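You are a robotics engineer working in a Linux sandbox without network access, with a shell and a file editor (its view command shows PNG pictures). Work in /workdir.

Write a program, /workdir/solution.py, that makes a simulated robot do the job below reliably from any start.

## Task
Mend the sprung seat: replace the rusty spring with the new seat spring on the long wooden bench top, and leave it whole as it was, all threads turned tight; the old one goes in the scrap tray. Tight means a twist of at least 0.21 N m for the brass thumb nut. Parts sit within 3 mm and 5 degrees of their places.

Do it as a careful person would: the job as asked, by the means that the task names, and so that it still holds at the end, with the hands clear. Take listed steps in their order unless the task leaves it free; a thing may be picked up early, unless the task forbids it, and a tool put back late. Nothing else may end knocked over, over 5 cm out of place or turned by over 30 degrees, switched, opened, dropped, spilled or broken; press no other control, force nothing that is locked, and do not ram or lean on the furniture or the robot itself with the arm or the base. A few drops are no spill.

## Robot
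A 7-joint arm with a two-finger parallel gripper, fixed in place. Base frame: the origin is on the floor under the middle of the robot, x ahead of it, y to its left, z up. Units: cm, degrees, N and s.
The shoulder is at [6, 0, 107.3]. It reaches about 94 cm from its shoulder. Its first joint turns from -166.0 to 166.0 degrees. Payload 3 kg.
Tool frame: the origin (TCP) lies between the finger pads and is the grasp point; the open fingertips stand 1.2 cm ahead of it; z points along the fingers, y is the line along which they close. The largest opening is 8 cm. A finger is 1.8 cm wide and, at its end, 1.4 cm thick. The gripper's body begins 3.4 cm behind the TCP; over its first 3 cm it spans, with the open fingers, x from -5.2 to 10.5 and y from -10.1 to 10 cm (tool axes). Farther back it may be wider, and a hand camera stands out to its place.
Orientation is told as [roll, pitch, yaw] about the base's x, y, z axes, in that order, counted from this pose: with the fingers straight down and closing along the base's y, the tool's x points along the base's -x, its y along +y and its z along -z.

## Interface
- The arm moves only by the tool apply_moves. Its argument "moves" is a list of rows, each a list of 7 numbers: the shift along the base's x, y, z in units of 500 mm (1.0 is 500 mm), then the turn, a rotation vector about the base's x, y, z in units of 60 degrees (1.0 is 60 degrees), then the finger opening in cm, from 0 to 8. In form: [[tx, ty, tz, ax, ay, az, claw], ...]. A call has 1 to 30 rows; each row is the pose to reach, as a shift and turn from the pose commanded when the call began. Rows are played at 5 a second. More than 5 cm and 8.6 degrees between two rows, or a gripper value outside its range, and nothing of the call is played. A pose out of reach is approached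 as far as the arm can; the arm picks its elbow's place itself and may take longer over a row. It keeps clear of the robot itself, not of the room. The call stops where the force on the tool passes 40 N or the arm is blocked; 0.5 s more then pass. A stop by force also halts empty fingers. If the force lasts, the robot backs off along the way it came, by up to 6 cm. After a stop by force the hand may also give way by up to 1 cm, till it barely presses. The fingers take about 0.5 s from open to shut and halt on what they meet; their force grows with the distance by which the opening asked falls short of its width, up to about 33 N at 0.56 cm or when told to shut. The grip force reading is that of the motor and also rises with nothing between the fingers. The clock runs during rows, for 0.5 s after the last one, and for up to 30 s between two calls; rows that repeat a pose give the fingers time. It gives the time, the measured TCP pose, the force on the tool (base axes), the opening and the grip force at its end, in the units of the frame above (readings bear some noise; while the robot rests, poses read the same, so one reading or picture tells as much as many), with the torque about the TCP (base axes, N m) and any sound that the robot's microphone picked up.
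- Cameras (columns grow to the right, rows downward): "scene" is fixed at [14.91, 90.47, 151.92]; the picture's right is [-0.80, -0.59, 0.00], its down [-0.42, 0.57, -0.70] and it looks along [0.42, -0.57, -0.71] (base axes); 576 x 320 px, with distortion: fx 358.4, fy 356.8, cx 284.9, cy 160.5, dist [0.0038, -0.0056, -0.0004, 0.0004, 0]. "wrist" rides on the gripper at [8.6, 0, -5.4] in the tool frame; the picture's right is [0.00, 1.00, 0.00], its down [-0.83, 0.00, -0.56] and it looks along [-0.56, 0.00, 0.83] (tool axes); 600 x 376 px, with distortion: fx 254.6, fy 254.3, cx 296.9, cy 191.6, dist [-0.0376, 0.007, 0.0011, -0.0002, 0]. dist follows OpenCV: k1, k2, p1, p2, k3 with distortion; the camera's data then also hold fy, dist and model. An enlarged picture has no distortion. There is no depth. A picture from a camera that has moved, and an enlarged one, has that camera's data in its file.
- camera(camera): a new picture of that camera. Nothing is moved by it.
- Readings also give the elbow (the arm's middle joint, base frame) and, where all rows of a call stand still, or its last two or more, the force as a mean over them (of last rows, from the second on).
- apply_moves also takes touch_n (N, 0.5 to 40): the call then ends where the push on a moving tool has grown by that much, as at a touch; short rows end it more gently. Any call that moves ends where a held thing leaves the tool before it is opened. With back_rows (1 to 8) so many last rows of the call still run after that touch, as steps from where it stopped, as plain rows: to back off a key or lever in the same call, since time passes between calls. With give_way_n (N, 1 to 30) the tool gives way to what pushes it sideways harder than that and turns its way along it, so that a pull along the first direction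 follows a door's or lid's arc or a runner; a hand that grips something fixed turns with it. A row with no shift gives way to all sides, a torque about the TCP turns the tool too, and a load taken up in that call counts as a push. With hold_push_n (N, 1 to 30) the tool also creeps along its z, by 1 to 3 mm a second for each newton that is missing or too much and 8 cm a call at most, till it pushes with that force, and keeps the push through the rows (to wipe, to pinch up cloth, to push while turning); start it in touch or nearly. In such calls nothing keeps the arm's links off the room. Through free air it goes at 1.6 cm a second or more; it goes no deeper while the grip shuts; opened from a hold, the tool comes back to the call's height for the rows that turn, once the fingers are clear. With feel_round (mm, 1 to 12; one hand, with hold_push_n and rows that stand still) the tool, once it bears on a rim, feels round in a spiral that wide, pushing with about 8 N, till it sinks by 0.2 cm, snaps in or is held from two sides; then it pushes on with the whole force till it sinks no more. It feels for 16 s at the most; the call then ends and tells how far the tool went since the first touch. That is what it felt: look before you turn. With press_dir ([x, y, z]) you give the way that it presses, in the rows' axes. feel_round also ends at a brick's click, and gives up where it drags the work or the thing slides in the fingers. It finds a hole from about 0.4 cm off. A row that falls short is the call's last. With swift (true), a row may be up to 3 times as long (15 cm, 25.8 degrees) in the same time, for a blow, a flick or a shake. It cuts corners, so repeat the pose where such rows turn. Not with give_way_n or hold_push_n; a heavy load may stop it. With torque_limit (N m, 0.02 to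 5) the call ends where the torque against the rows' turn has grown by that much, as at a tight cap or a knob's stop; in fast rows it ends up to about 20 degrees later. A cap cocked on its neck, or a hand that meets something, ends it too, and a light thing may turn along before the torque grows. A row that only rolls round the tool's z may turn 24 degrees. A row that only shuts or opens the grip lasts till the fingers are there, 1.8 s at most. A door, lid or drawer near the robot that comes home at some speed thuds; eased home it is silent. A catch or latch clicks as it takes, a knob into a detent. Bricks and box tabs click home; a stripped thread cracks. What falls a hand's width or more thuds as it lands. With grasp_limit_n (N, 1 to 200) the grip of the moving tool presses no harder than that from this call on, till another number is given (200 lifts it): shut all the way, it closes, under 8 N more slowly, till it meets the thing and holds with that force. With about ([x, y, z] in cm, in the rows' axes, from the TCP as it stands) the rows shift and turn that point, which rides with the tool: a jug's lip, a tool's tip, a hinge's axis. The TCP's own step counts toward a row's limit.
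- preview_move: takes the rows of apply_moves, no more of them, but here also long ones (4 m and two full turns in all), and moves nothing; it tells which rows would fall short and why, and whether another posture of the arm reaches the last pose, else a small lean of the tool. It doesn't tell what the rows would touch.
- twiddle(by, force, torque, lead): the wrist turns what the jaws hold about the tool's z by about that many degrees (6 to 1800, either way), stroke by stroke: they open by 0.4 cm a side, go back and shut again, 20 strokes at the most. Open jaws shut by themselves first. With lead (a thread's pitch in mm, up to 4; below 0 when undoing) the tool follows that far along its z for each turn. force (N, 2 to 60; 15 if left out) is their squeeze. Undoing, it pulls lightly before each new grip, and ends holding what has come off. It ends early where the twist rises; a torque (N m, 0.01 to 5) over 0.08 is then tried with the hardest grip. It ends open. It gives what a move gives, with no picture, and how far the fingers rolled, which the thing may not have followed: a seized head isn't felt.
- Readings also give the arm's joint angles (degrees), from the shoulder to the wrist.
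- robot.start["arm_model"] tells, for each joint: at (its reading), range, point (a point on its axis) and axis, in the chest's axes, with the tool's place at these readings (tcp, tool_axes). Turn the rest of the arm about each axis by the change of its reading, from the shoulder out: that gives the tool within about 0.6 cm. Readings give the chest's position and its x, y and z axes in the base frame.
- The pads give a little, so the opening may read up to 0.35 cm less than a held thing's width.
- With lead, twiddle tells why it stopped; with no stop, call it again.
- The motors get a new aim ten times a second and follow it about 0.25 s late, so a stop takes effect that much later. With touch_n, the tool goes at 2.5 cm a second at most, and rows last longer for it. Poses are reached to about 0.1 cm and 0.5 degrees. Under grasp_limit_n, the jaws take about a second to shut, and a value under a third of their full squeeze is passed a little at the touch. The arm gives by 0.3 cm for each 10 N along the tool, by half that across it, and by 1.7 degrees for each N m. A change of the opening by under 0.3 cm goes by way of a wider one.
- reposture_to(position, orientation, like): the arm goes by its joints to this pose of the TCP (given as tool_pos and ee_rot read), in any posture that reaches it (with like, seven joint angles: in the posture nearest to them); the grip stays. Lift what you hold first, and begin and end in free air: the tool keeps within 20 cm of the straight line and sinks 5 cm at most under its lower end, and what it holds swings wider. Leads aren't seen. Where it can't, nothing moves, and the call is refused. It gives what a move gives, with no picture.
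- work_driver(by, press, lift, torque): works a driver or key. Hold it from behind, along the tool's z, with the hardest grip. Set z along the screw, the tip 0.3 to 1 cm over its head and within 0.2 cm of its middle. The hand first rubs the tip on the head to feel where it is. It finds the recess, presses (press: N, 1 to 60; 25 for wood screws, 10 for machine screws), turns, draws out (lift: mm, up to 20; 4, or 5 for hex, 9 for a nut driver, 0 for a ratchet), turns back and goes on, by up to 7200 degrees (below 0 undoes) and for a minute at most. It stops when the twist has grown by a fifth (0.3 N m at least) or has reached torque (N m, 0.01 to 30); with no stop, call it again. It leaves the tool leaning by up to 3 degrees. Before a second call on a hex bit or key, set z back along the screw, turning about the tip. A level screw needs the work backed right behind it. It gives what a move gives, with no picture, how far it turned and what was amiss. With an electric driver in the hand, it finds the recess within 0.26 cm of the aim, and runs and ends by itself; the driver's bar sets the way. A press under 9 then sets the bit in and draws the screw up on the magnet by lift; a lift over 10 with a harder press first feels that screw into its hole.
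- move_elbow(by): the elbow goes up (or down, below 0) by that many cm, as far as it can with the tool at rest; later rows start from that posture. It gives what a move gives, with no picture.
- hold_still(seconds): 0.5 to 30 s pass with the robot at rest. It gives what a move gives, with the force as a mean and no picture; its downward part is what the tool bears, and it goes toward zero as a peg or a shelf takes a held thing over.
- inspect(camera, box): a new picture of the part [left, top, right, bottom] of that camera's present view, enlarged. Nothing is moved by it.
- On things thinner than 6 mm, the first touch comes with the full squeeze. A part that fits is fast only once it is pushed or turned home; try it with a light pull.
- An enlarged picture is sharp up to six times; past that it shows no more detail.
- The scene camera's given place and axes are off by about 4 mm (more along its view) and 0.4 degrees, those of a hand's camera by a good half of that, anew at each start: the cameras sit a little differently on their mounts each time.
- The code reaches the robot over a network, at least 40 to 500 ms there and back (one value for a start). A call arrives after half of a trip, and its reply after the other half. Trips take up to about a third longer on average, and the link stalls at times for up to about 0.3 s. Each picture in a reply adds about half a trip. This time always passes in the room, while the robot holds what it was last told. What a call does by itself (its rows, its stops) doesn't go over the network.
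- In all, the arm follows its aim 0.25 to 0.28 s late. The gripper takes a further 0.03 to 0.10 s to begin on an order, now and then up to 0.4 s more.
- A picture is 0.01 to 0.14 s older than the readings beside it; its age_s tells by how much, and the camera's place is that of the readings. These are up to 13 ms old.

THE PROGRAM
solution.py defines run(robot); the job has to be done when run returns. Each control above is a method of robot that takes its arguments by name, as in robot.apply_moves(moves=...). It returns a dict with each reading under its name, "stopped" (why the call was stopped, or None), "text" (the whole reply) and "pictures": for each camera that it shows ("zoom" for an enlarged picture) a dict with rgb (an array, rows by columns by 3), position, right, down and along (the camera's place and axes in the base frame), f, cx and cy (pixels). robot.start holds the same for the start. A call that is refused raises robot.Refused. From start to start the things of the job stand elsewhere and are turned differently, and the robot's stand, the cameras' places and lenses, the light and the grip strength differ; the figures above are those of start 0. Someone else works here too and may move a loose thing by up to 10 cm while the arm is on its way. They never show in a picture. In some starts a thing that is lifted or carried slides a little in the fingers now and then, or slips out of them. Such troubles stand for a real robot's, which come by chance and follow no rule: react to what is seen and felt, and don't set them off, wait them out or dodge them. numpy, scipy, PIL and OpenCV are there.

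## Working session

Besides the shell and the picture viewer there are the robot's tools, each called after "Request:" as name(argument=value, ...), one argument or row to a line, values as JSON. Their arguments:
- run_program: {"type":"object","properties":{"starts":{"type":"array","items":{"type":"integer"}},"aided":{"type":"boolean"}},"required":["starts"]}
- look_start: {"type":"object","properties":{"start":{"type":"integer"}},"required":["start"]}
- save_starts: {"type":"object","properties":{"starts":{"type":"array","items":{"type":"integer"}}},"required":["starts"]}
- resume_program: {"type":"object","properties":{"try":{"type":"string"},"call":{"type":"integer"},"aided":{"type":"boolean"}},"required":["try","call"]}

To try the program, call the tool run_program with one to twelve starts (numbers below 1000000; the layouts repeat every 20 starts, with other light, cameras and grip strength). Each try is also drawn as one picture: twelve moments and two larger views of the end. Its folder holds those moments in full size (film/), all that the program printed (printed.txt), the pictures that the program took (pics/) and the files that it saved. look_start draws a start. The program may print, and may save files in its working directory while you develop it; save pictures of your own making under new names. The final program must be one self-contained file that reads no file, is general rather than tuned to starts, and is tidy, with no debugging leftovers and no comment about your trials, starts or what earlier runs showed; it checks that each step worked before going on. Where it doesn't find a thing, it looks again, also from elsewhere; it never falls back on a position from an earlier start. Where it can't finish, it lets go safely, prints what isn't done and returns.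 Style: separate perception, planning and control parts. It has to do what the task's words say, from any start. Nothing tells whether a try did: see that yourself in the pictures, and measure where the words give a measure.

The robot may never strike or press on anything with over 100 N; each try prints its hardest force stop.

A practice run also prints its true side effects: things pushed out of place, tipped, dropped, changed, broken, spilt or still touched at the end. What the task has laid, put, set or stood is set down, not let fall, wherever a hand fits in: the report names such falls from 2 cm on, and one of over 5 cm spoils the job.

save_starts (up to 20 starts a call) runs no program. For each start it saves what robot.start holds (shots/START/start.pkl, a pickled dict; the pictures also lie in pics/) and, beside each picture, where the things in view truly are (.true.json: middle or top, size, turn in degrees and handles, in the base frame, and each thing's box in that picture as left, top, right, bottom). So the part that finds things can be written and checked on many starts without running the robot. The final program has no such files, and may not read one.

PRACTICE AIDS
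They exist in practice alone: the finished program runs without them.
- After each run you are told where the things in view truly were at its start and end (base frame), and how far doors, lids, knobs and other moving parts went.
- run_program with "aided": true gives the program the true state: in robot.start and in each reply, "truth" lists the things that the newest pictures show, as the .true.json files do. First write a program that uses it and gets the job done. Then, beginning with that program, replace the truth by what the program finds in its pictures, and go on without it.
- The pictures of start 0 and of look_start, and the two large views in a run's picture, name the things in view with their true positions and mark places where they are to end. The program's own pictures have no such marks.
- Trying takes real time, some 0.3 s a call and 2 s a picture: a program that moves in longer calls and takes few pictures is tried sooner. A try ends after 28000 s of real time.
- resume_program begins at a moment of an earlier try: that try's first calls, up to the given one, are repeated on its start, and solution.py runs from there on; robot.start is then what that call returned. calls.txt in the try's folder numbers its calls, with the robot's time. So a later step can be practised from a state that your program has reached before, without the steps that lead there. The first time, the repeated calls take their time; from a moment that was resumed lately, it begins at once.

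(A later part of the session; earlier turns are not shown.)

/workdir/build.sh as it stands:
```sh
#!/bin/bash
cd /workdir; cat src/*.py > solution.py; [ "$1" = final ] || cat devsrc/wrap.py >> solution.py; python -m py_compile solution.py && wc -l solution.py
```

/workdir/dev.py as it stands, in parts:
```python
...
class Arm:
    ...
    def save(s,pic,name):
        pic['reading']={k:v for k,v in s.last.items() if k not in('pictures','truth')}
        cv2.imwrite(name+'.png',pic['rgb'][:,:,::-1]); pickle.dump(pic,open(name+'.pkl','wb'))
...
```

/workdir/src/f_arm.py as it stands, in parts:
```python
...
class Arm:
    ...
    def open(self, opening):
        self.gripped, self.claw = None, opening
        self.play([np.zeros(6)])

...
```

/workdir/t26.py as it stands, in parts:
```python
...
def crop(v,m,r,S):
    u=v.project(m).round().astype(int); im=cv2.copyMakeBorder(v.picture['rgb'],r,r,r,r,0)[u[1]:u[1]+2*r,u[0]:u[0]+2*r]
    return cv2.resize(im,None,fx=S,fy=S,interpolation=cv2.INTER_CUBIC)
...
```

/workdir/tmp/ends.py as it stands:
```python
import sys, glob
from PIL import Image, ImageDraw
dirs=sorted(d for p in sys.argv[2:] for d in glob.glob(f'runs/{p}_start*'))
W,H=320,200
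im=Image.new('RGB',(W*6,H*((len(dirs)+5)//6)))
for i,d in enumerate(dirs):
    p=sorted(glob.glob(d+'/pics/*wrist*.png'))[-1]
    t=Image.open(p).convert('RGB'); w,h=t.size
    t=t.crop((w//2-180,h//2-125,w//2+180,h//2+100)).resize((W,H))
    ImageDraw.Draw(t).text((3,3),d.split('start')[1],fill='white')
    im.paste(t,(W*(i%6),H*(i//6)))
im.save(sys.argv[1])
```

View /workdir/runs/035_start326897/film.png

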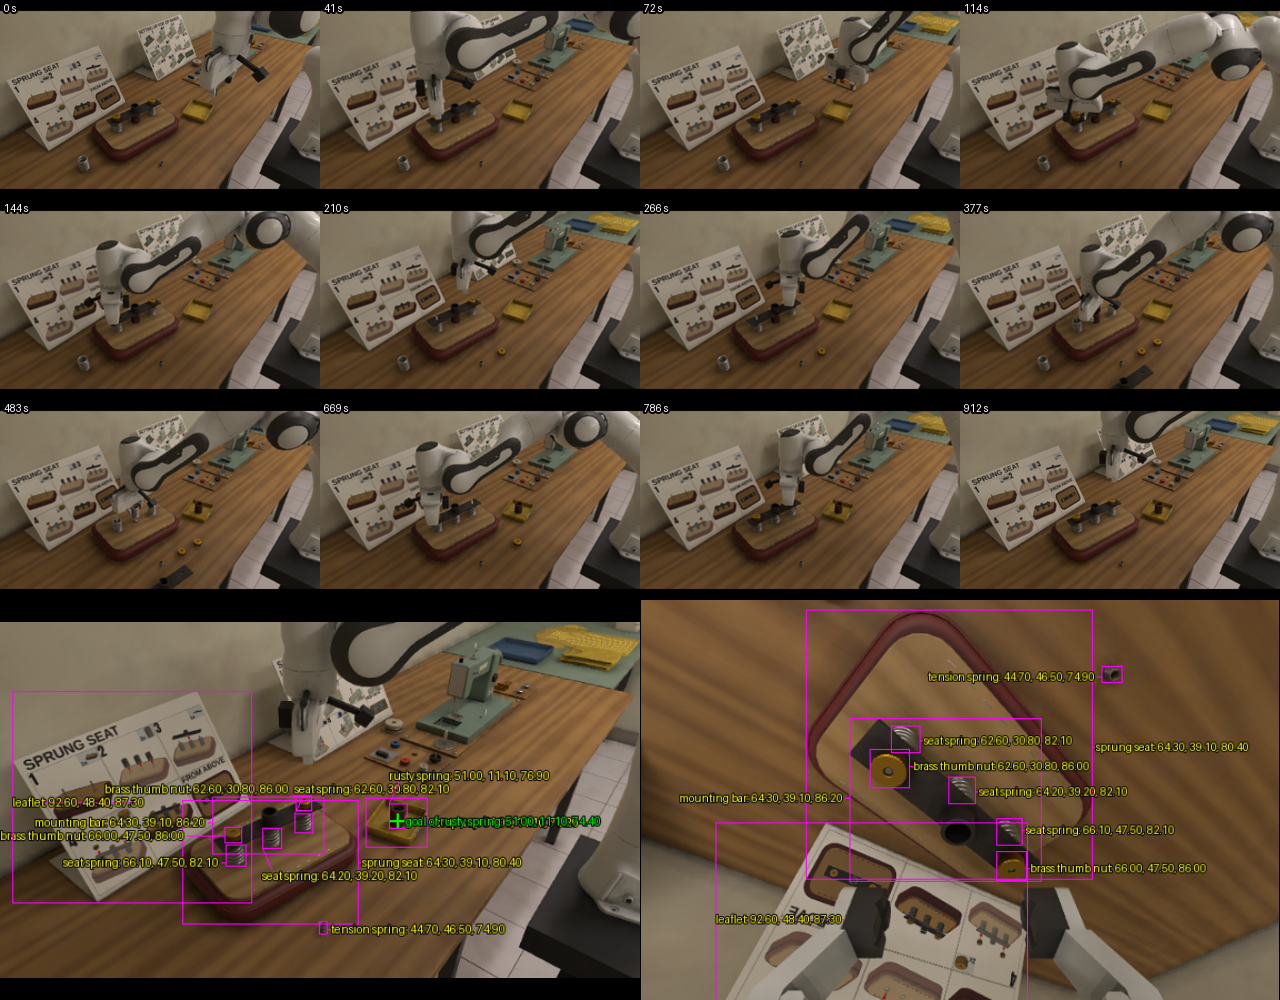

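View /workdir/tmp/ends_b.png

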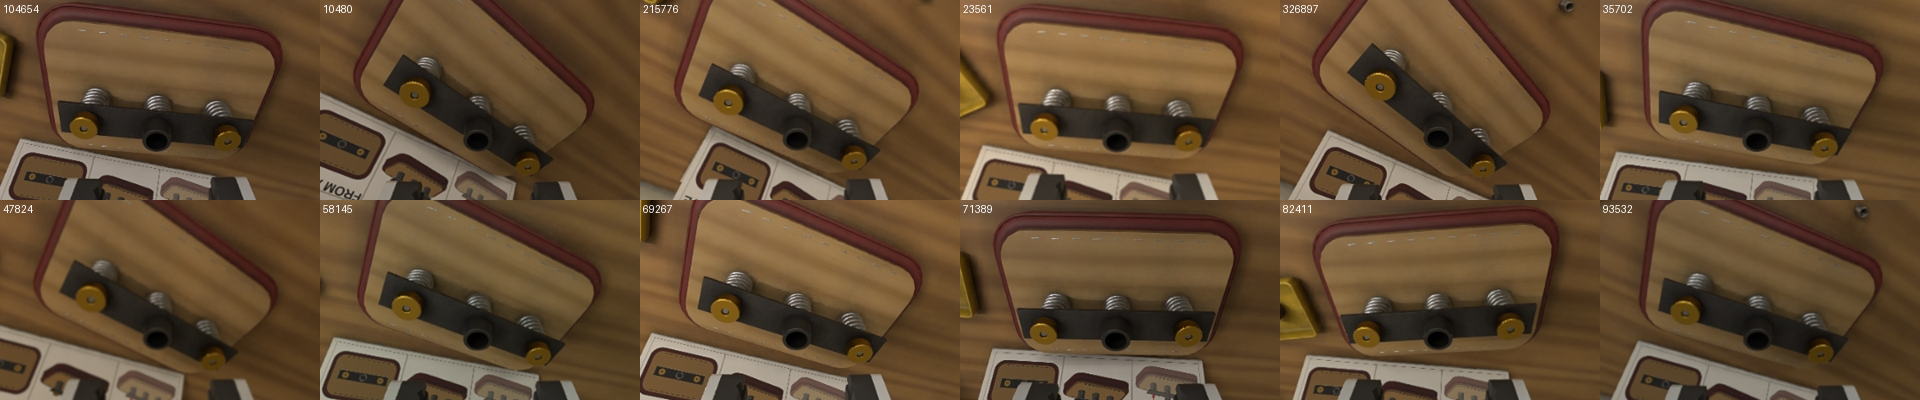

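Request:
run_program(
  starts=[431017,542137,653250,764370,875496,986500,197613,208738,319859,420975,531083,642197],
)

```text
start 431017: the program ran to its end; ended at 1045 s after 510 calls; force stops 0; side effects: none; picture: runs/036_start431017/film.png
truly, at the start (base frame, cm): sprung seat middle [64.3, 39.1, 80.4], turned -102.0 degrees; seat spring middle [66.1, 47.4, 82.1], turned -102.0 degrees; seat spring middle [65.1, 65.1, 76.5], turned -145.0 degrees; seat spring middle [62.6, 30.8, 82.1], turned -102.0 degrees; mounting bar middle [64.3, 39.1, 86.2], turned -102.0 degrees; brass thumb nut middle [66.1, 47.4, 86.0], turned -102.0 degrees; brass thumb nut middle [62.6, 30.8, 86.0], turned -102.0 degrees; rusty spring middle [64.3, 39.1, 82.1], turned -102.0 degrees; scrap tray top [51.0, 11.1, 74.4], turned -79.0 degrees; tension spring middle [44.7, 46.5, 74.9], turned -103.0 degrees
truly, at the end (base frame, cm): sprung seat middle [64.3, 39.1, 80.4], turned -102.0 degrees; seat spring middle [66.1, 47.4, 82.1], turned -102.0 degrees; seat spring middle [64.4, 39.1, 82.1], turned -18.0 degrees; seat spring middle [62.6, 30.8, 82.1], turned -102.0 degrees; mounting bar middle [64.4, 39.1, 86.2], turned -102.0 degrees; brass thumb nut middle [66.1, 47.4, 86.0], turned 97.0 degrees; brass thumb nut middle [62.6, 30.8, 86.0], turned -39.0 degrees; rusty spring middle [50.9, 11.1, 76.9], turned -119.0 degrees; scrap tray top [51.0, 11.1, 74.4], turned -79.0 degrees; tension spring middle [44.7, 46.5, 74.9], turned -103.0 degrees; scrap tray middle [51.0, 11.1, 75.2], turned -79.0 degrees; leaflet middle [92.6, 48.4, 87.3], turned -89.0 degrees
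take the first nut off: it slipped out of the fingers
take the first nut off: it doesn't stand upright
fit the new spring: it can't be put on from this grip
The seat is mended.

start 542137: the program ran to its end; ended at 917 s after 467 calls; force stops 0; side effects: none; picture: runs/036_start542137/film.png
truly, at the start (base frame, cm): sprung seat middle [64.3, 39.1, 80.4], turned -102.0 degrees; seat spring middle [66.0, 47.5, 82.1], turned -102.0 degrees; seat spring middle [65.1, 65.1, 76.5], turned -145.0 degrees; seat spring middle [62.6, 30.8, 82.1], turned -102.0 degrees; mounting bar middle [64.3, 39.1, 86.2], turned -102.0 degrees; brass thumb nut middle [66.0, 47.5, 86.0], turned -102.0 degrees; brass thumb nut middle [62.6, 30.8, 86.0], turned -102.0 degrees; rusty spring middle [64.3, 39.1, 82.1], turned -102.0 degrees; scrap tray top [51.0, 11.2, 74.4], turned -79.0 degrees; tension spring middle [44.7, 46.5, 74.9], turned -103.0 degrees
truly, at the end (base frame, cm): sprung seat middle [64.3, 39.1, 80.4], turned -102.0 degrees; seat spring middle [66.1, 47.4, 82.1], turned -102.0 degrees; seat spring middle [64.4, 39.2, 82.1], turned 113.0 degrees; seat spring middle [62.6, 30.8, 82.1], turned -102.0 degrees; mounting bar middle [64.4, 39.2, 86.2], turned -102.0 degrees; brass thumb nut middle [66.1, 47.5, 86.0], turned -48.0 degrees; brass thumb nut middle [62.6, 30.8, 86.0], turned -44.0 degrees; rusty spring middle [50.9, 11.0, 76.9], turned -119.0 degrees; scrap tray top [51.0, 11.2, 74.4], turned -79.0 degrees; tension spring middle [44.7, 46.5, 74.9], turned -103.0 degrees; scrap tray middle [51.0, 11.2, 75.2], turned -79.0 degrees; leaflet middle [92.6, 48.4, 87.3], turned -89.0 degrees
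fit the new spring: it can't be put on from this grip
The seat is mended.

start 653250: the program ran to its end; ended at 1069 s after 467 calls; force stops 0; side effects: none; picture: runs/036_start653250/film.png
truly, at the start (base frame, cm): sprung seat middle [57.5, 44.6, 80.4], turned -95.0 degrees; seat spring middle [58.2, 53.1, 82.1], turned -95.0 degrees; seat spring middle [53.1, 69.8, 76.5], turned 59.0 degrees; seat spring middle [56.7, 36.1, 82.1], turned -95.0 degrees; mounting bar middle [57.5, 44.6, 86.2], turned -95.0 degrees; brass thumb nut middle [58.2, 53.1, 86.0], turned -95.0 degrees; brass thumb nut middle [56.7, 36.1, 86.0], turned -95.0 degrees; rusty spring middle [57.5, 44.6, 82.1], turned -95.0 degrees; scrap tray top [62.8, 15.6, 74.4], turned -101.0 degrees; tension spring middle [39.7, 51.5, 74.9], turned -103.0 degrees
truly, at the end (base frame, cm): sprung seat middle [57.1, 44.4, 80.4], turned -94.0 degrees; seat spring middle [57.6, 52.9, 82.1], turned -93.0 degrees; seat spring middle [57.2, 44.5, 82.1], turned -164.0 degrees; seat spring middle [56.6, 35.9, 82.1], turned -93.0 degrees; mounting bar middle [57.2, 44.5, 86.2], turned -94.0 degrees; brass thumb nut middle [57.6, 52.9, 86.0], turned -42.0 degrees; brass thumb nut middle [56.6, 35.9, 86.0], turned -40.0 degrees; rusty spring middle [62.8, 15.6, 76.9], turned -122.0 degrees; scrap tray top [62.8, 15.6, 74.4], turned -101.0 degrees; tension spring middle [39.7, 51.5, 74.9], turned -103.0 degrees; scrap tray middle [62.8, 15.6, 75.2], turned -101.0 degrees; leaflet middle [84.7, 53.4, 87.3], turned -95.0 degrees
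The seat is mended.

start 764370: the program ran to its end; ended at 847 s after 405 calls; force stops 0; side effects: none; picture: runs/036_start764370/film.png
truly, at the start (base frame, cm): sprung seat middle [57.5, 44.6, 80.4], turned -95.0 degrees; seat spring middle [58.2, 53.1, 82.1], turned -95.0 degrees; seat spring middle [53.1, 69.8, 76.5], turned 59.0 degrees; seat spring middle [56.7, 36.1, 82.1], turned -95.0 degrees; mounting bar middle [57.5, 44.6, 86.2], turned -95.0 degrees; brass thumb nut middle [58.2, 53.1, 86.0], turned -95.0 degrees; brass thumb nut middle [56.7, 36.1, 86.0], turned -95.0 degrees; rusty spring middle [57.5, 44.6, 82.1], turned -95.0 degrees; scrap tray top [62.8, 15.6, 74.4], turned -101.0 degrees; large bobbin middle [52.7, -8.5, 76.1], turned -90.0 degrees; tension nut middle [58.5, -8.5, 75.6], turned -90.0 degrees; bobbin case middle [52.7, -15.3, 76.2], turned -90.0 degrees; parts block middle [59.7, -11.8, 74.8], turned -90.0 degrees; scrap tray middle [62.8, 15.6, 75.2], turned -101.0 degrees; bay cover plate middle [65.9, -9.3, 75.5], turned -90.0 degrees
truly, at the end (base frame, cm): sprung seat middle [57.5, 44.6, 80.4], turned -95.0 degrees; seat spring middle [58.1, 53.1, 82.1], turned -95.0 degrees; seat spring middle [57.5, 44.7, 82.1], turned 25.0 degrees; seat spring middle [56.8, 36.1, 82.1], turned -95.0 degrees; mounting bar middle [57.5, 44.7, 86.2], turned -95.0 degrees; brass thumb nut middle [58.1, 53.1, 86.0], turned -43.0 degrees; brass thumb nut middle [56.8, 36.1, 86.0], turned -40.0 degrees; rusty spring middle [62.7, 15.6, 76.9], turned -121.0 degrees; scrap tray top [62.8, 15.6, 74.4], turned -101.0 degrees; tension spring middle [39.7, 51.5, 74.9], turned -103.0 degrees; scrap tray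 middle [62.8, 15.6, 75.2], turned -101.0 degrees; leaflet middle [84.7, 53.4, 87.3], turned -95.0 degrees
The seat is mended.

start 875496: the program ran to its end; ended at 993 s after 464 calls; force stops 0; side effects: none; picture: runs/036_start875496/film.png
truly, at the start (base frame, cm): sprung seat middle [60.3, 34.8, 80.4], turned -89.0 degrees; seat spring middle [60.1, 43.3, 82.1], turned -89.0 degrees; seat spring middle [57.0, 67.2, 76.5], turned 50.0 degrees; seat spring middle [60.5, 26.3, 82.1], turned -89.0 degrees; mounting bar middle [60.3, 34.8, 86.2], turned -89.0 degrees; brass thumb nut middle [60.1, 43.3, 86.0], turned -89.0 degrees; brass thumb nut middle [60.5, 26.3, 86.0], turned -89.0 degrees; rusty spring middle [60.3, 34.8, 82.1], turned -89.0 degrees; scrap tray top [53.8, 6.6, 74.4], turned -91.0 degrees; tension spring middle [39.7, 41.5, 74.9], turned -103.0 degrees
truly, at the end (base frame, cm): sprung seat middle [60.3, 34.7, 80.4], turned -89.0 degrees; seat spring middle [60.1, 43.2, 82.1], turned -89.0 degrees; seat spring middle [60.3, 34.7, 82.1], turned -9.0 degrees; seat spring middle [60.4, 26.3, 82.1], turned -89.0 degrees; mounting bar middle [60.2, 34.8, 86.2], turned -89.0 degrees; brass thumb nut middle [60.1, 43.2, 86.0], turned -43.0 degrees; brass thumb nut middle [60.4, 26.2, 86.0], turned -36.0 degrees; rusty spring middle [53.8, 6.7, 76.9], turned -96.0 degrees; tension spring middle [39.7, 41.5, 74.9], turned -103.0 degrees; scrap tray middle [53.8, 6.6, 75.2], turned -91.0 degrees; leaflet middle [85.5, 46.6, 87.3], turned -92.0 degrees
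put the rusty spring in the scrap tray: it slipped out of the fingers
The seat is mended.

start 986500: the program ran to its end; ended at 857 s after 441 calls; force stops 0; side effects: none; picture: runs/036_start986500/film.png
truly, at the start (base frame, cm): sprung seat middle [67.6, 40.2, 80.4], turned -96.0 degrees; seat spring middle [68.4, 48.6, 82.1], turned -96.0 degrees; seat spring middle [48.7, 66.4, 76.5], turned 142.0 degrees; seat spring middle [66.7, 31.7, 82.1], turned -96.0 degrees; mounting bar middle [67.6, 40.2, 86.2], turned -96.0 degrees; brass thumb nut middle [68.4, 48.6, 86.0], turned -96.0 degrees; brass thumb nut middle [66.7, 31.7, 86.0], turned -96.0 degrees; rusty spring middle [67.6, 40.2, 82.1], turned -96.0 degrees; scrap tray top [57.7, 11.7, 74.4], turned -57.0 degrees
truly, at the end (base frame, cm): sprung seat middle [67.5, 40.2, 80.4], turned -96.0 degrees; seat spring middle [68.4, 48.6, 82.1], turned -96.0 degrees; seat spring middle [67.5, 40.2, 82.1], turned 156.0 degrees; seat spring middle [66.6, 31.7, 82.1], turned -96.0 degrees; mounting bar middle [67.6, 40.1, 86.2], turned -96.0 degrees; brass thumb nut middle [68.4, 48.6, 86.0], turned -44.0 degrees; brass thumb nut middle [66.7, 31.7, 86.0], turned -45.0 degrees; rusty spring middle [57.6, 11.7, 76.9], turned -127.0 degrees; scrap tray top [57.7, 11.7, 74.4], turned -57.0 degrees; tension spring middle [44.7, 46.5, 74.9], turned -103.0 degrees; scrap tray middle [57.7, 11.7, 75.2], turned -57.0 degrees; leaflet middle [92.3, 39.1, 87.3], turned -90.0 degrees
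The seat is mended.

start 197613: the program ran to its end; ended at 937 s after 479 calls; force stops 0; side effects: none; picture: runs/036_start197613/film.png
truly, at the start (base frame, cm): sprung seat middle [57.4, 3.3, 80.4], turned -91.0 degrees; seat spring middle [57.6, 11.8, 82.1], turned -91.0 degrees; seat spring middle [60.0, 33.1, 76.5], turned -6.0 degrees; seat spring middle [57.2, -5.2, 82.1], turned -91.0 degrees; mounting bar middle [57.4, 3.3, 86.2], turned -91.0 degrees; brass thumb nut middle [57.6, 11.8, 86.0], turned -91.0 degrees; brass thumb nut middle [57.2, -5.2, 86.0], turned -91.0 degrees; rusty spring middle [57.4, 3.3, 82.1], turned -91.0 degrees; scrap tray top [59.0, -27.4, 74.4], turned -73.0 degrees; tension spring middle [39.7, 11.5, 74.9], turned -103.0 degrees; scrap tray middle [59.0, -27.4, 75.2], turned -73.0 degrees; leaflet middle [81.3, -6.0, 87.3], turned -89.0 degrees
truly, at the end (base frame, cm): sprung seat middle [57.4, 3.3, 80.4], turned -91.0 degrees; seat spring middle [57.7, 11.8, 82.1], turned -91.0 degrees; seat spring middle [57.5, 3.3, 82.1], turned -8.0 degrees; seat spring middle [57.2, -5.2, 82.1], turned -91.0 degrees; mounting bar middle [57.4, 3.3, 86.2], turned -91.0 degrees; brass thumb nut middle [57.6, 11.8, 86.0], turned -49.0 degrees; brass thumb nut middle [57.2, -5.2, 86.0], turned -48.0 degrees; rusty spring middle [59.1, -27.5, 76.9], turned -123.0 degrees; scrap tray top [59.0, -27.5, 74.4], turned -73.0 degrees; tension spring middle [39.7, 11.5, 74.9], turned -103.0 degrees; leaflet middle [81.3, -6.0, 87.3], turned -89.0 degrees; scrap tray middle [59.0, -27.5, 75.2], turned -73.0 degrees
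screw the first nut on: it slipped out of the fingers
screw the second nut on: it slipped out of the fingers
The seat is mended.

start 208738: the program ran to its end; ended at 979 s after 432 calls; force stops 0; side effects: none; picture: runs/036_start208738/film.png
truly, at the start (base frame, cm): sprung seat middle [60.7, 15.7, 80.4], turned -94.0 degrees; seat spring middle [61.3, 24.2, 82.1], turned -94.0 degrees; seat spring middle [50.6, 43.4, 76.5], turned -76.0 degrees; seat spring middle [60.2, 7.2, 82.1], turned -94.0 degrees; mounting bar middle [60.7, 15.7, 86.2], turned -94.0 degrees; brass thumb nut middle [61.3, 24.2, 86.0], turned -94.0 degrees; brass thumb nut middle [60.2, 7.2, 86.0], turned -94.0 degrees; rusty spring middle [60.7, 15.7, 82.1], turned -94.0 degrees; scrap tray top [55.5, -10.7, 74.4], turned -103.0 degrees; tension spring middle [44.7, 21.5, 74.9], turned -103.0 degrees; scrap tray middle [55.5, -10.7, 75.2], turned -103.0 degrees
truly, at the end (base frame, cm): sprung seat middle [60.7, 15.7, 80.4], turned -94.0 degrees; seat spring middle [61.3, 24.1, 82.1], turned -94.0 degrees; seat spring middle [60.8, 15.7, 82.1], turned -79.0 degrees; seat spring middle [60.0, 7.2, 82.1], turned -94.0 degrees; mounting bar middle [60.7, 15.7, 86.2], turned -94.0 degrees; brass thumb nut middle [61.3, 24.1, 86.0], turned -42.0 degrees; brass thumb nut middle [60.1, 7.2, 86.0], turned -46.0 degrees; rusty spring middle [55.5, -10.9, 76.9], turned -129.0 degrees; scrap tray top [55.5, -10.7, 74.4], turned -103.0 degrees; tension spring middle [44.7, 21.5, 74.9], turned -103.0 degrees; scrap tray middle [55.5, -10.7, 75.2], turned -103.0 degrees; leaflet middle [88.0, 8.6, 87.3], turned -93.0 degrees
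The seat is mended.

start 319859: the program ran to its end; ended at 985 s after 446 calls; force stops 0; side effects: none; picture: runs/036_start319859/film.png
truly, at the start (base frame, cm): sprung seat middle [65.4, 11.1, 80.4], turned -84.0 degrees; seat spring middle [64.5, 19.6, 82.1], turned -84.0 degrees; seat spring middle [63.6, 36.0, 76.5], turned 18.0 degrees; seat spring middle [66.4, 2.7, 82.1], turned -84.0 degrees; mounting bar middle [65.4, 11.1, 86.2], turned -84.0 degrees; brass thumb nut middle [64.5, 19.6, 86.0], turned -84.0 degrees; brass thumb nut middle [66.4, 2.7, 86.0], turned -84.0 degrees; rusty spring middle [65.4, 11.1, 82.1], turned -84.0 degrees; scrap tray top [59.7, -20.1, 74.4], turned -59.0 degrees; tension spring middle [44.7, 16.5, 74.9], turned -103.0 degrees
truly, at the end (base frame, cm): sprung seat middle [65.4, 11.1, 80.4], turned -84.0 degrees; seat spring middle [64.5, 19.6, 82.1], turned -84.0 degrees; seat spring middle [65.4, 11.2, 82.1], turned 14.0 degrees; seat spring middle [66.3, 2.7, 82.1], turned -84.0 degrees; mounting bar middle [65.4, 11.1, 86.2], turned -84.0 degrees; brass thumb nut middle [64.5, 19.6, 86.0], turned -32.0 degrees; brass thumb nut middle [66.3, 2.7, 86.0], turned -36.0 degrees; rusty spring middle [59.7, -20.1, 76.9], turned -60.0 degrees; scrap tray top [59.7, -20.1, 74.4], turned -59.0 degrees; tension spring middle [44.7, 16.5, 74.9], turned -103.0 degrees; leaflet middle [91.2, 2.7, 87.3], turned -94.0 degrees; scrap tray middle [59.7, -20.1, 75.2], turned -59.0 degrees
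screw the second nut on: it is no longer where it was
The seat is mended.

start 420975: the program ran to its end; ended at 840 s after 453 calls; force stops 0; side effects: none; picture: runs/036_start420975/film.png
truly, at the start (base frame, cm): sprung seat middle [57.6, 17.4, 80.4], turned -97.0 degrees; seat spring middle [58.7, 25.8, 82.1], turned -97.0 degrees; seat spring middle [62.0, 39.2, 76.5], turned -87.0 degrees; seat spring middle [56.5, 8.9, 82.1], turned -97.0 degrees; mounting bar middle [57.6, 17.4, 86.2], turned -97.0 degrees; brass thumb nut middle [58.7, 25.8, 86.0], turned -97.0 degrees; brass thumb nut middle [56.5, 8.9, 86.0], turned -97.0 degrees; rusty spring middle [57.6, 17.4, 82.1], turned -97.0 degrees; scrap tray top [50.3, -13.5, 74.4], turned -66.0 degrees; scrap tray middle [50.3, -13.5, 75.2], turned -66.0 degrees; tension spring middle [39.7, 21.5, 74.9], turned -103.0 degrees; leaflet middle [84.6, 12.3, 87.3], turned -95.0 degrees
truly, at the end (base frame, cm): sprung seat middle [57.6, 17.3, 80.4], turned -98.0 degrees; seat spring middle [58.7, 25.8, 82.1], turned -98.0 degrees; seat spring middle [57.6, 17.3, 82.1], turned -114.0 degrees; seat spring middle [56.4, 8.9, 82.1], turned -98.0 degrees; mounting bar middle [57.6, 17.3, 86.2], turned -98.0 degrees; brass thumb nut middle [58.7, 25.8, 86.0], turned -36.0 degrees; brass thumb nut middle [56.4, 8.9, 86.0], turned -38.0 degrees; rusty spring middle [50.3, -13.5, 76.9], turned -126.0 degrees; scrap tray top [50.3, -13.5, 74.4], turned -66.0 degrees; tension spring middle [39.7, 21.5, 74.9], turned -103.0 degrees; scrap tray middle [50.3, -13.5, 75.2], turned -66.0 degrees; leaflet middle [84.6, 12.3, 87.3], turned -95.0 degrees
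screw the first nut on: it is no longer where it was
screw the second nut on: it slipped out of the fingers
The seat is mended.

start 531083: the program ran to its end; ended at 896 s after 441 calls; force stops 0; side effects: none; picture: runs/036_start531083/film.png
truly, at the start (base frame, cm): sprung seat middle [59.5, 15.5, 80.4], turned -93.0 degrees; seat spring middle [59.9, 24.0, 82.1], turned -93.0 degrees; seat spring middle [50.6, 39.5, 76.5], turned 180.0 degrees; seat spring middle [59.1, 7.1, 82.1], turned -93.0 degrees; mounting bar middle [59.5, 15.5, 86.2], turned -93.0 degrees; brass thumb nut middle [59.9, 24.0, 86.0], turned -93.0 degrees; brass thumb nut middle [59.1, 7.1, 86.0], turned -93.0 degrees; rusty spring middle [59.5, 15.5, 82.1], turned -93.0 degrees; scrap tray top [55.3, -11.8, 74.4], turned -122.0 degrees; scrap tray middle [55.3, -11.8, 75.2], turned -122.0 degrees; large bobbin middle [52.7, -38.5, 76.1], turned -90.0 degrees
truly, at the end (base frame, cm): sprung seat middle [59.4, 15.5, 80.4], turned -93.0 degrees; seat spring middle [59.9, 24.0, 82.1], turned -93.0 degrees; seat spring middle [59.5, 15.5, 82.1], turned 177.0 degrees; seat spring middle [59.0, 7.0, 82.1], turned -93.0 degrees; mounting bar middle [59.4, 15.4, 86.2], turned -93.0 degrees; brass thumb nut middle [59.9, 24.0, 86.0], turned -37.0 degrees; brass thumb nut middle [59.0, 7.0, 86.0], turned -46.0 degrees; rusty spring middle [55.4, -11.9, 76.9], turned -122.0 degrees; scrap tray top [55.4, -11.9, 74.4], turned -122.0 degrees; tension spring middle [39.7, 21.5, 74.9], turned -103.0 degrees; scrap tray middle [55.4, -11.9, 75.2], turned -122.0 degrees; leaflet middle [87.5, 19.7, 87.3], turned -92.0 degrees
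The seat is mended.

start 642197: the program ran to its end; ended at 1113 s after 528 calls; force stops 0; side effects: none; picture: runs/036_start642197/film.png
truly, at the start (base frame, cm): sprung seat middle [64.3, 39.1, 80.4], turned -102.0 degrees; seat spring middle [66.0, 47.5, 82.1], turned -102.0 degrees; seat spring middle [65.1, 65.1, 76.5], turned -145.0 degrees; seat spring middle [62.6, 30.8, 82.1], turned -102.0 degrees; mounting bar middle [64.3, 39.1, 86.2], turned -102.0 degrees; brass thumb nut middle [66.0, 47.5, 86.0], turned -102.0 degrees; brass thumb nut middle [62.6, 30.8, 86.0], turned -102.0 degrees; rusty spring middle [64.3, 39.1, 82.1], turned -102.0 degrees; scrap tray top [51.0, 11.2, 74.4], turned -79.0 degrees; tension spring middle [44.7, 46.5, 74.9], turned -103.0 degrees
truly, at the end (base frame, cm): sprung seat middle [64.3, 39.1, 80.4], turned -102.0 degrees; seat spring middle [66.1, 47.4, 82.1], turned -102.0 degrees; seat spring middle [64.4, 39.2, 82.1], turned 112.0 degrees; seat spring middle [62.6, 30.8, 82.1], turned -102.0 degrees; mounting bar middle [64.3, 39.2, 86.2], turned -102.0 degrees; brass thumb nut middle [66.1, 47.5, 86.0], turned -41.0 degrees; brass thumb nut middle [62.6, 30.8, 86.0], turned -43.0 degrees; rusty spring middle [50.9, 11.2, 76.9], turned -119.0 degrees; scrap tray top [51.0, 11.2, 74.4], turned -79.0 degrees; tension spring middle [44.7, 46.5, 74.9], turned -103.0 degrees; scrap tray middle [51.0, 11.2, 75.2], turned -79.0 degrees; leaflet middle [92.6, 48.4, 87.3], turned -89.0 degrees
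fit the new spring: it is no longer where it was
fit the new spring: it is no longer where it was
fit the new spring: it is no longer where it was
fit the new spring: it is no longer where it was
fit the new spring: it can't be put on from this grip
The seat is mended.
```

```bash
cd /workdir; cmp solution.py runs/036_start642197/solution.py && echo same; python tmp/ends.py tmp/ends_c.png 036; for s in 431017 653250 642197; do ls runs/036_start$s/pics/*.png | wc -l; done; ls runs/036_start431017/pics | head -8; ls runs/036_start431017/pics/*.png | tail -12; cat devsrc/wrap.py | head -70; cat mont.py | head -30
```

```text
same
133
112
124
000_scene.json
000_scene.png
000_wrist.json
000_wrist.png
003_wrist.json
003_wrist.png
006_wrist.json
006_wrist.png
runs/036_start431017/pics/470_wrist.png
runs/036_start431017/pics/477_wrist.png
runs/036_start431017/pics/481_wrist.png
runs/036_start431017/pics/483_wrist.png
runs/036_start431017/pics/528_wrist.png
runs/036_start431017/pics/530_wrist.png
runs/036_start431017/pics/532_wrist.png
runs/036_start431017/pics/544_wrist.png
runs/036_start431017/pics/556_wrist.png
runs/036_start431017/pics/558_wrist.png
runs/036_start431017/pics/560_wrist.png
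runs/036_start431017/pics/562_wrist.png


# ---- development log ----
import pickle as _pk, traceback as _tb, sys as _sys
np.set_printoptions(precision=2, suppress=True, linewidth=200)
_S = dict(n=0, truth={}, arm=None, clock=0, pics=True)
_LOG = open('log.txt', 'w')
_print = print
def print(*a, **k):
    _print(*a, **k)
    if 'file' not in k: _print('!!', *a, file=_LOG, flush=True)
def _log(*a):
    print(f"{_S['clock']:6.1f}", *a, file=_LOG, flush=True)
def _tr(name, near):
    c = [t for t in _S['truth'].get('last') or [] if t['name'] == name.replace('new ', '')]
    if not c: return None
    return min(c, key=lambda t: np.linalg.norm(np.array(t.get('centre', t.get('top'))) - near))
def _cmp(kind, pose):
    mid = pose(Z * {'mounting bar': 1.6, 'sprung seat': 0.75, 'scrap tray': .4}.get(kind.name, kind.middle[2]))
    t = _tr(kind.name, mid)
    if t is None: return f"at{mid} tilt{pose.tilt:.0f}"
    return f"at{mid} tilt{pose.tilt:.0f}/{t.get('tilt')} err{mid - t.get('centre', t.get('top'))}" + (f" dyaw{wrap(pose.yaw - t['yaw'], 0, 180):.1f}" if kind.period else '')
def _wrap(cls, name, after):
    old = getattr(cls, name)
    def new(self, *a, **k):
        r = old(self, *a, **k); after(self, r, *a, **k); return r
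    setattr(cls, name, new)
class _Robot:
    def __init__(s, r): s.r = r; s.start = r.start; s.Refused = r.Refused
    def __getattr__(s, n):
        f = getattr(s.r, n)
        def g(**k):
            r = f(**k)
            if 'clock' in r: _S['clock'] = r['clock']
            if n == 'move_elbow': _log('  elbow', np.round(r['joint angles']).astype(int))
            if n == 'camera': _S['truth']['last'] = r.get('truth')
            if n == 'apply_moves':
                o = {a: b for a, b in k.items() if a != 'moves'}
                if _S.get('step', '').startswith('tighten') and len(k['moves']) == 3 and abs(k['moves'][-1][5]) > .01:
                    _S.setdefault('tw', []).append(r['ft_torque'][2])
                if r['stopped'] or 'short' in r['text']:
                    _log('  move', o, r['tool_pos'], r['ee_rot'], 'F', r['force'], 'T', r['ft_torque'][2], 'op', r['opening'], (r['stopped'] or r['text'][-200:])[11:70].replace('\n', ' '))
                if 'sound' in r['text'] or 'hear' in r['text']:
                    _log('  SOUND', [l for l in r['text'].split('\n') if 'sound' in l or 'hear' in l])
            return r
        return g
def _saveview(self, v):
    _S['n'] += 1; n = _S['n']
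    cv2.imwrite(f'v{n:03d}.png', v.picture['rgb'][:, :, ::-1])
    p = {k: x for k, x in v.picture.items() if k != 'rgb'}
    _pk.dump(dict(pic=p, tool=(v.tool.p, v.tool.R), opening=self.arm.opening, mount=(self.mount.p, self.mount.R), wood=v.wood,
                  truth=_S['truth'].get('last'), things=[(t.kind.name, t.pose.p, t.pose.R) for t in self.things]), open(f'v{n:03d}.pkl', 'wb'))
_wrap(Lookout, 'view', _saveview)
_old_like = likeness
def likeness(views, kind, pose):
    r = _old_like(views, kind, pose); _S['like'] = r; return r
_wrap(Lookout, 'confirm', lambda s, r, thing, views, pose=None, **k: _log(f"v{_S['n']} confirm", thing.kind.name, r, f"{_S.get('like', 0):.2f}" if views else 'NOVIEW', _cmp(thing.kind, thing.pose) if r else ''))
_wrap(Lookout, 'survey', lambda s, r: _log('survey seat', s.seat.pose.p, round(s.seat.pose.yaw, 1)))
_wrap(Lookout, 'seat_in_place', lambda s, r, v: r or _log(f"v{_S['n']} SEAT NOT IN PLACE", refine([v], SEAT, s.seat.pose).p - s.seat.pose.p, backing([v], board_edges, refine([v], SEAT, s.seat.pose))))
_wrap(Lookout, 'feel_board_height', lambda s, r: _log('felt', round(r, 2), 'seen', s.seat.pose.p[2].round(2)))
_old_see = see_in_hand
def see_in_hand(view, kind, expected, tilts=()):
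    r = _old_see(view, kind, expected, tilts); _S['see'] = (r[0].p - expected.p, rotvec(r[0].R @ expected.R.T)[1].round(), round(r[1], 2), len(tilts) > 1); return r
_wrap(Hand, 'take', lambda s, r, t: _log(f"v{_S['n']} take", t.kind.name, 'held', s.held.p, 'op', s.arm.opening, 'stance', stance(s.arm.tool)[3:].round(), 'free', *_S['see'], _cmp(t.kind, s.arm.tool @ s.held)))
_wrap(Hand, 'check_grip', lambda s, r: _log(f"v{_S['n']} grip", *_S['see'], _cmp(s.thing.kind, s.arm.tool @ s.held)))
_wrap(Hand, 'lower', lambda s, r, goal: _log('lowered', round(r, 2), 'off', (s.arm.tool @ s.held).p - goal.p))
_old_do = Job.do
def _do(self, name, step):
    _log('==', name); _S['step'] = name; r = _old_do(self, name, step)
    if _S.get('tw'): _log('twists', _S.pop('tw'))
import sys
from PIL import Image
out=sys.argv[1]; cols=int(sys.argv[2]); sc=float(sys.argv[3]); ims=[Image.open(f).convert('RGB') for f in sys.argv[4:]]
ims=[i.resize((int(i.size[0]*sc),int(i.size[1]*sc)),Image.LANCZOS) for i in ims]
w=max(i.size[0] for i in ims); h=max(i.size[1] for i in ims)
M=Image.new('RGB',(w*cols,h*((len(ims)+cols-1)//cols)))
for k,i in enumerate(ims): M.paste(i,((k%cols)*w,(k//cols)*h))
M.save(out)
```

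View /workdir/tmp/ends_c.png

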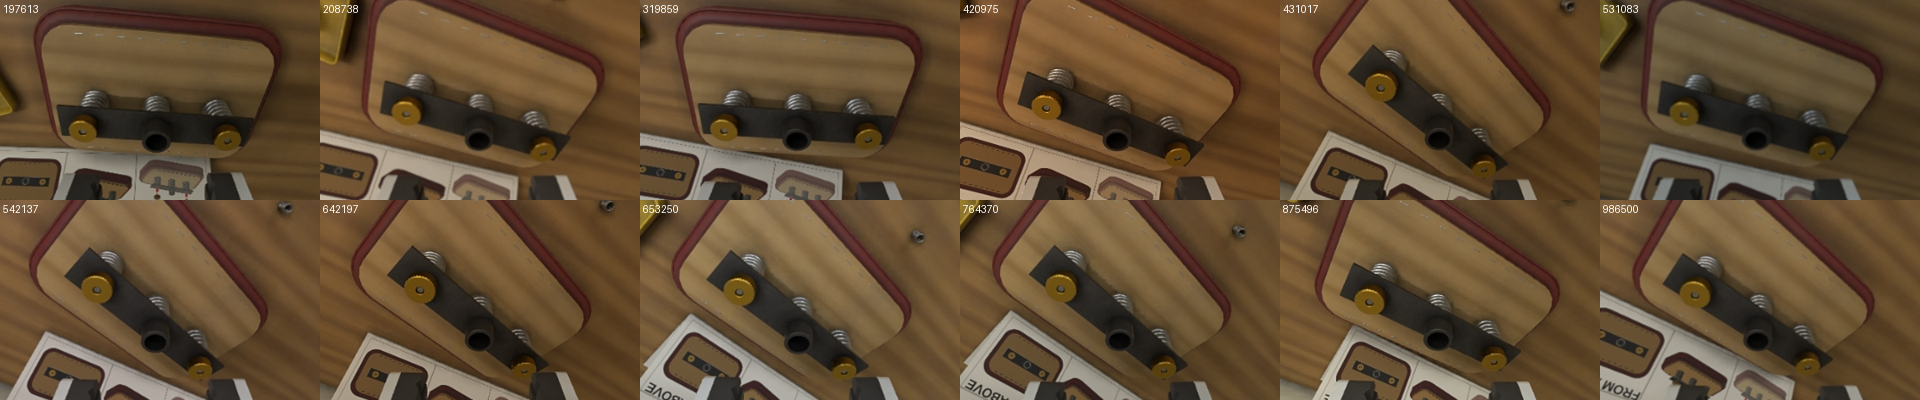

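```bash
cd /workdir; ls runs/036_start431017/pics/*wrist.png | sed 's/.*pics.//; s/_wrist.png//' | tr '\n' ' '; python - <<'EOF'
import glob
from PIL import Image, ImageDraw
fs=sorted(glob.glob('runs/036_start431017/pics/*wrist.png'))
sel=fs[-26:-2]
W,H=320,200
im=Image.new('RGB',(W*6,H*4))
for i,p in enumerate(sel):
    t=Image.open(p).convert('RGB'); w,h=t.size
    t=t.crop((w//2-120,h//2-70,w//2+120,h//2+80)).resize((W,H),Image.LANCZOS)
    ImageDraw.Draw(t).text((3,3),p.split('/')[-1][:3],fill='white')
    im.paste(t,(W*(i%6),H*(i//6)))
im.save('tmp/n431.png')
EOF
```

```text
000 003 006 009 012 014 017 019 030 032 035 038 040 043 047 049 052 108 112 119 121 124 126 129 131 133 135 139 141 145 148 153 155 157 159 163 165 167 169 172 175 177 180 184 187 189 191 193 238 241 243 247 250 252 254 256 259 261 265 268 271 273 275 277 279 283 285 288 291 294 297 299 301 303 306 309 311 316 319 322 324 326 329 331 333 335 337 340 342 346 352 356 358 360 362 364 367 369 373 377 381 383 385 387 389 391 394 396 400 404 408 410 452 454 456 458 460 462 466 468 470 477 481 483 528 530 532 544 556 558 560 562 
```

View /workdir/tmp/n431.png

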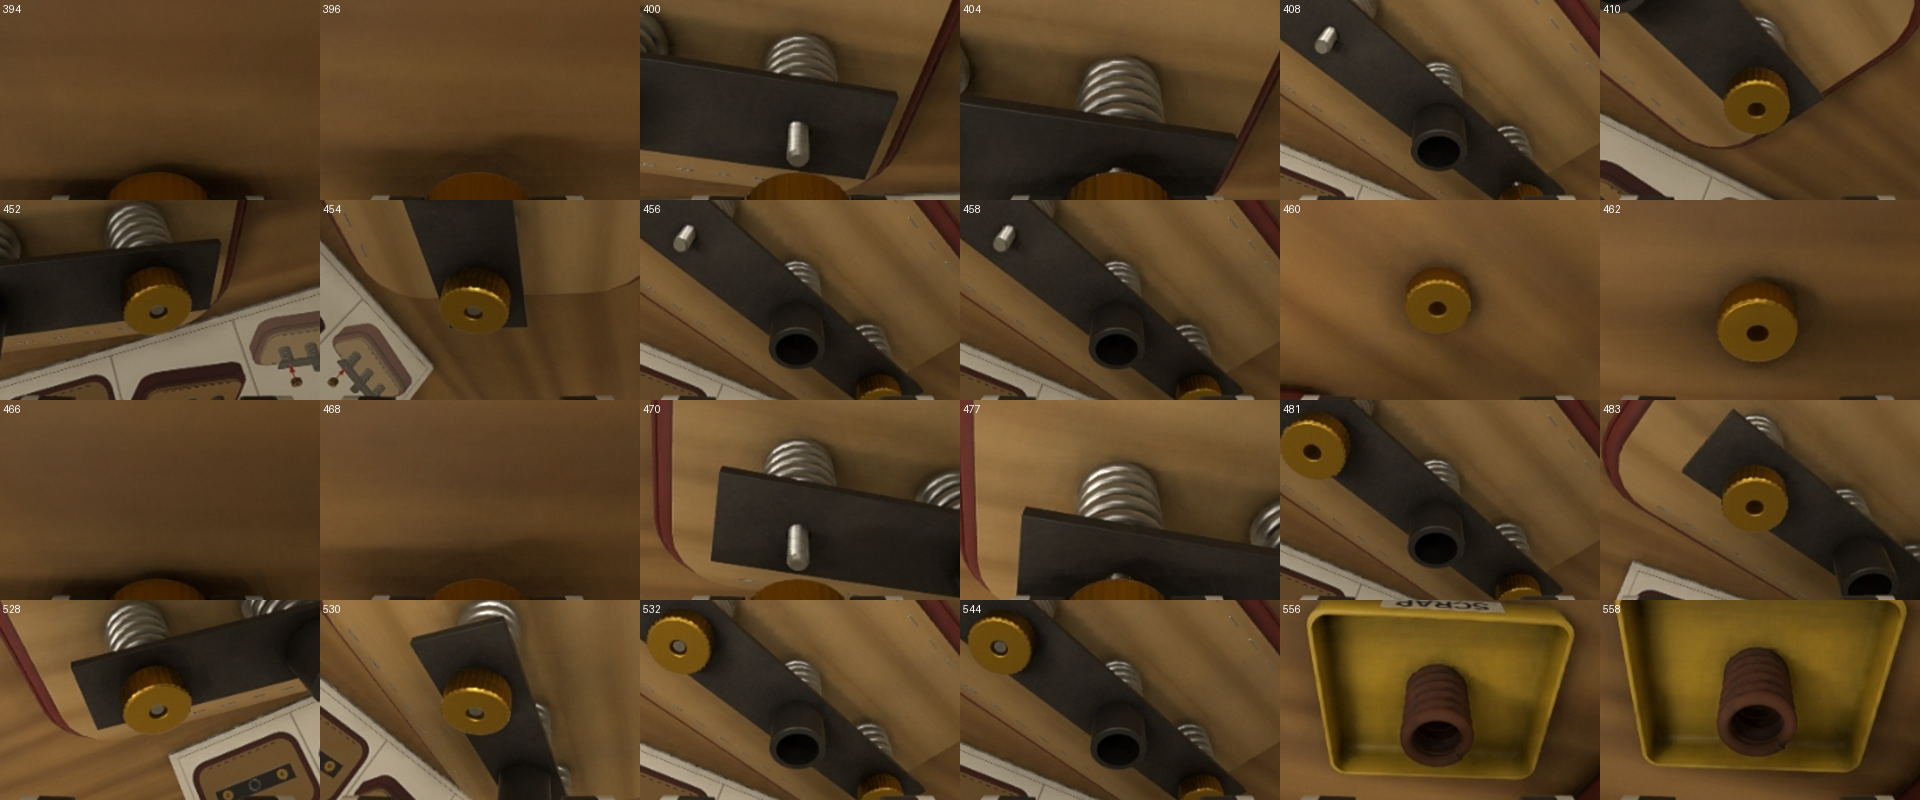

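```bash
cd /workdir; cp solution.py tmp/solution_036.py; cp -r src tmp/src_036; ./build.sh; cat lg.sh
```

```text
1766 solution.py
#!/bin/bash
sed -E "s/the force on the tool changed.*/touch/; s/the torque grew.*/torque/; s/'//g; s/brass thumb //; s/  +/ /g; s/\[ /[/g; s/ False at/ at/; s/confirm/cf/" $1/log.txt | sed -n "${2:-1},${3:-400}p" | cut -c1-210
```

Request:
run_program(
  starts=[642197,653250,431017],
  aided=true,
)

```text
start 642197: the program ran to its end; ended at 1081 s after 529 calls; force stops 0; side effects: none; picture: runs/037_start642197/film.png
truly, at the start (base frame, cm): sprung seat middle [64.3, 39.1, 80.4], turned -102.0 degrees; seat spring middle [66.0, 47.5, 82.1], turned -102.0 degrees; seat spring middle [65.1, 65.1, 76.5], turned -145.0 degrees; seat spring middle [62.6, 30.8, 82.1], turned -102.0 degrees; mounting bar middle [64.3, 39.1, 86.2], turned -102.0 degrees; brass thumb nut middle [66.0, 47.5, 86.0], turned -102.0 degrees; brass thumb nut middle [62.6, 30.8, 86.0], turned -102.0 degrees; rusty spring middle [64.3, 39.1, 82.1], turned -102.0 degrees; scrap tray top [51.0, 11.2, 74.4], turned -79.0 degrees; tension spring middle [44.7, 46.5, 74.9], turned -103.0 degrees
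truly, at the end (base frame, cm): sprung seat middle [64.3, 39.1, 80.4], turned -102.0 degrees; seat spring middle [66.1, 47.4, 82.1], turned -102.0 degrees; seat spring middle [64.3, 39.0, 82.1], turned 112.0 degrees; seat spring middle [62.6, 30.8, 82.1], turned -102.0 degrees; mounting bar middle [64.3, 39.0, 86.2], turned -102.0 degrees; brass thumb nut middle [66.1, 47.4, 86.0], turned -47.0 degrees; brass thumb nut middle [62.6, 30.8, 86.0], turned -43.0 degrees; rusty spring middle [50.9, 11.1, 76.9], turned -119.0 degrees; scrap tray top [51.0, 11.2, 74.4], turned -79.0 degrees; tension spring middle [44.7, 46.5, 74.9], turned -103.0 degrees; scrap tray middle [51.0, 11.2, 75.2], turned -79.0 degrees; leaflet middle [92.6, 48.4, 87.3], turned -89.0 degrees
fit the new spring: it can't be put on from this grip
fit the new spring: it is no longer where it was
screw the second nut on: it slipped out of the fingers
The seat is mended.

start 653250: the program ran to its end; ended at 1015 s after 452 calls; force stops 0; side effects: none; picture: runs/037_start653250/film.png
truly, at the start (base frame, cm): sprung seat middle [57.5, 44.6, 80.4], turned -95.0 degrees; seat spring middle [58.2, 53.1, 82.1], turned -95.0 degrees; seat spring middle [53.1, 69.8, 76.5], turned 59.0 degrees; seat spring middle [56.7, 36.1, 82.1], turned -95.0 degrees; mounting bar middle [57.5, 44.6, 86.2], turned -95.0 degrees; brass thumb nut middle [58.2, 53.1, 86.0], turned -95.0 degrees; brass thumb nut middle [56.7, 36.1, 86.0], turned -95.0 degrees; rusty spring middle [57.5, 44.6, 82.1], turned -95.0 degrees; scrap tray top [62.8, 15.6, 74.4], turned -101.0 degrees; tension spring middle [39.7, 51.5, 74.9], turned -103.0 degrees
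truly, at the end (base frame, cm): sprung seat middle [57.4, 44.6, 80.4], turned -95.0 degrees; seat spring middle [58.2, 53.1, 82.1], turned -95.0 degrees; seat spring middle [57.4, 44.5, 82.1], turned 24.0 degrees; seat spring middle [56.7, 36.1, 82.1], turned -95.0 degrees; mounting bar middle [57.5, 44.5, 86.2], turned -95.0 degrees; brass thumb nut middle [58.2, 53.0, 86.0], turned -36.0 degrees; brass thumb nut middle [56.7, 36.1, 86.0], turned -35.0 degrees; rusty spring middle [62.8, 15.6, 76.9], turned -121.0 degrees; scrap tray top [62.8, 15.6, 74.4], turned -101.0 degrees; tension spring middle [39.7, 51.5, 74.9], turned -103.0 degrees; scrap tray middle [62.8, 15.6, 75.2], turned -101.0 degrees; leaflet middle [84.7, 53.4, 87.3], turned -95.0 degrees
put the bar back: it is no longer where it was
The seat is mended.

start 431017: the program ran to its end; ended at 1015 s after 500 calls; force stops 0; side effects: none; picture: runs/037_start431017/film.png
truly, at the start (base frame, cm): sprung seat middle [64.3, 39.1, 80.4], turned -102.0 degrees; seat spring middle [66.1, 47.4, 82.1], turned -102.0 degrees; seat spring middle [65.1, 65.1, 76.5], turned -145.0 degrees; seat spring middle [62.6, 30.8, 82.1], turned -102.0 degrees; mounting bar middle [64.3, 39.1, 86.2], turned -102.0 degrees; brass thumb nut middle [66.1, 47.4, 86.0], turned -102.0 degrees; brass thumb nut middle [62.6, 30.8, 86.0], turned -102.0 degrees; rusty spring middle [64.3, 39.1, 82.1], turned -102.0 degrees; scrap tray top [51.0, 11.1, 74.4], turned -79.0 degrees; tension spring middle [44.7, 46.5, 74.9], turned -103.0 degrees
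truly, at the end (base frame, cm): sprung seat middle [64.3, 39.1, 80.4], turned -101.0 degrees; seat spring middle [66.0, 47.4, 82.1], turned -101.0 degrees; seat spring middle [64.2, 39.1, 82.1], turned -16.0 degrees; seat spring middle [62.6, 30.8, 82.1], turned -101.0 degrees; mounting bar middle [64.3, 39.2, 86.2], turned -101.0 degrees; brass thumb nut middle [66.0, 47.4, 86.0], turned -136.0 degrees; brass thumb nut middle [62.6, 30.8, 86.0], turned -37.0 degrees; rusty spring middle [50.9, 11.1, 76.9], turned -119.0 degrees; scrap tray top [51.0, 11.1, 74.4], turned -79.0 degrees; tension spring middle [44.7, 46.5, 74.9], turned -103.0 degrees; scrap tray middle [51.0, 11.1, 75.2], turned -79.0 degrees; leaflet middle [92.6, 48.4, 87.3], turned -89.0 degrees
take the first nut off: it slipped out of the fingers
take the first nut off: it doesn't stand upright
fit the new spring: it can't be put on from this grip
The seat is mended.
```

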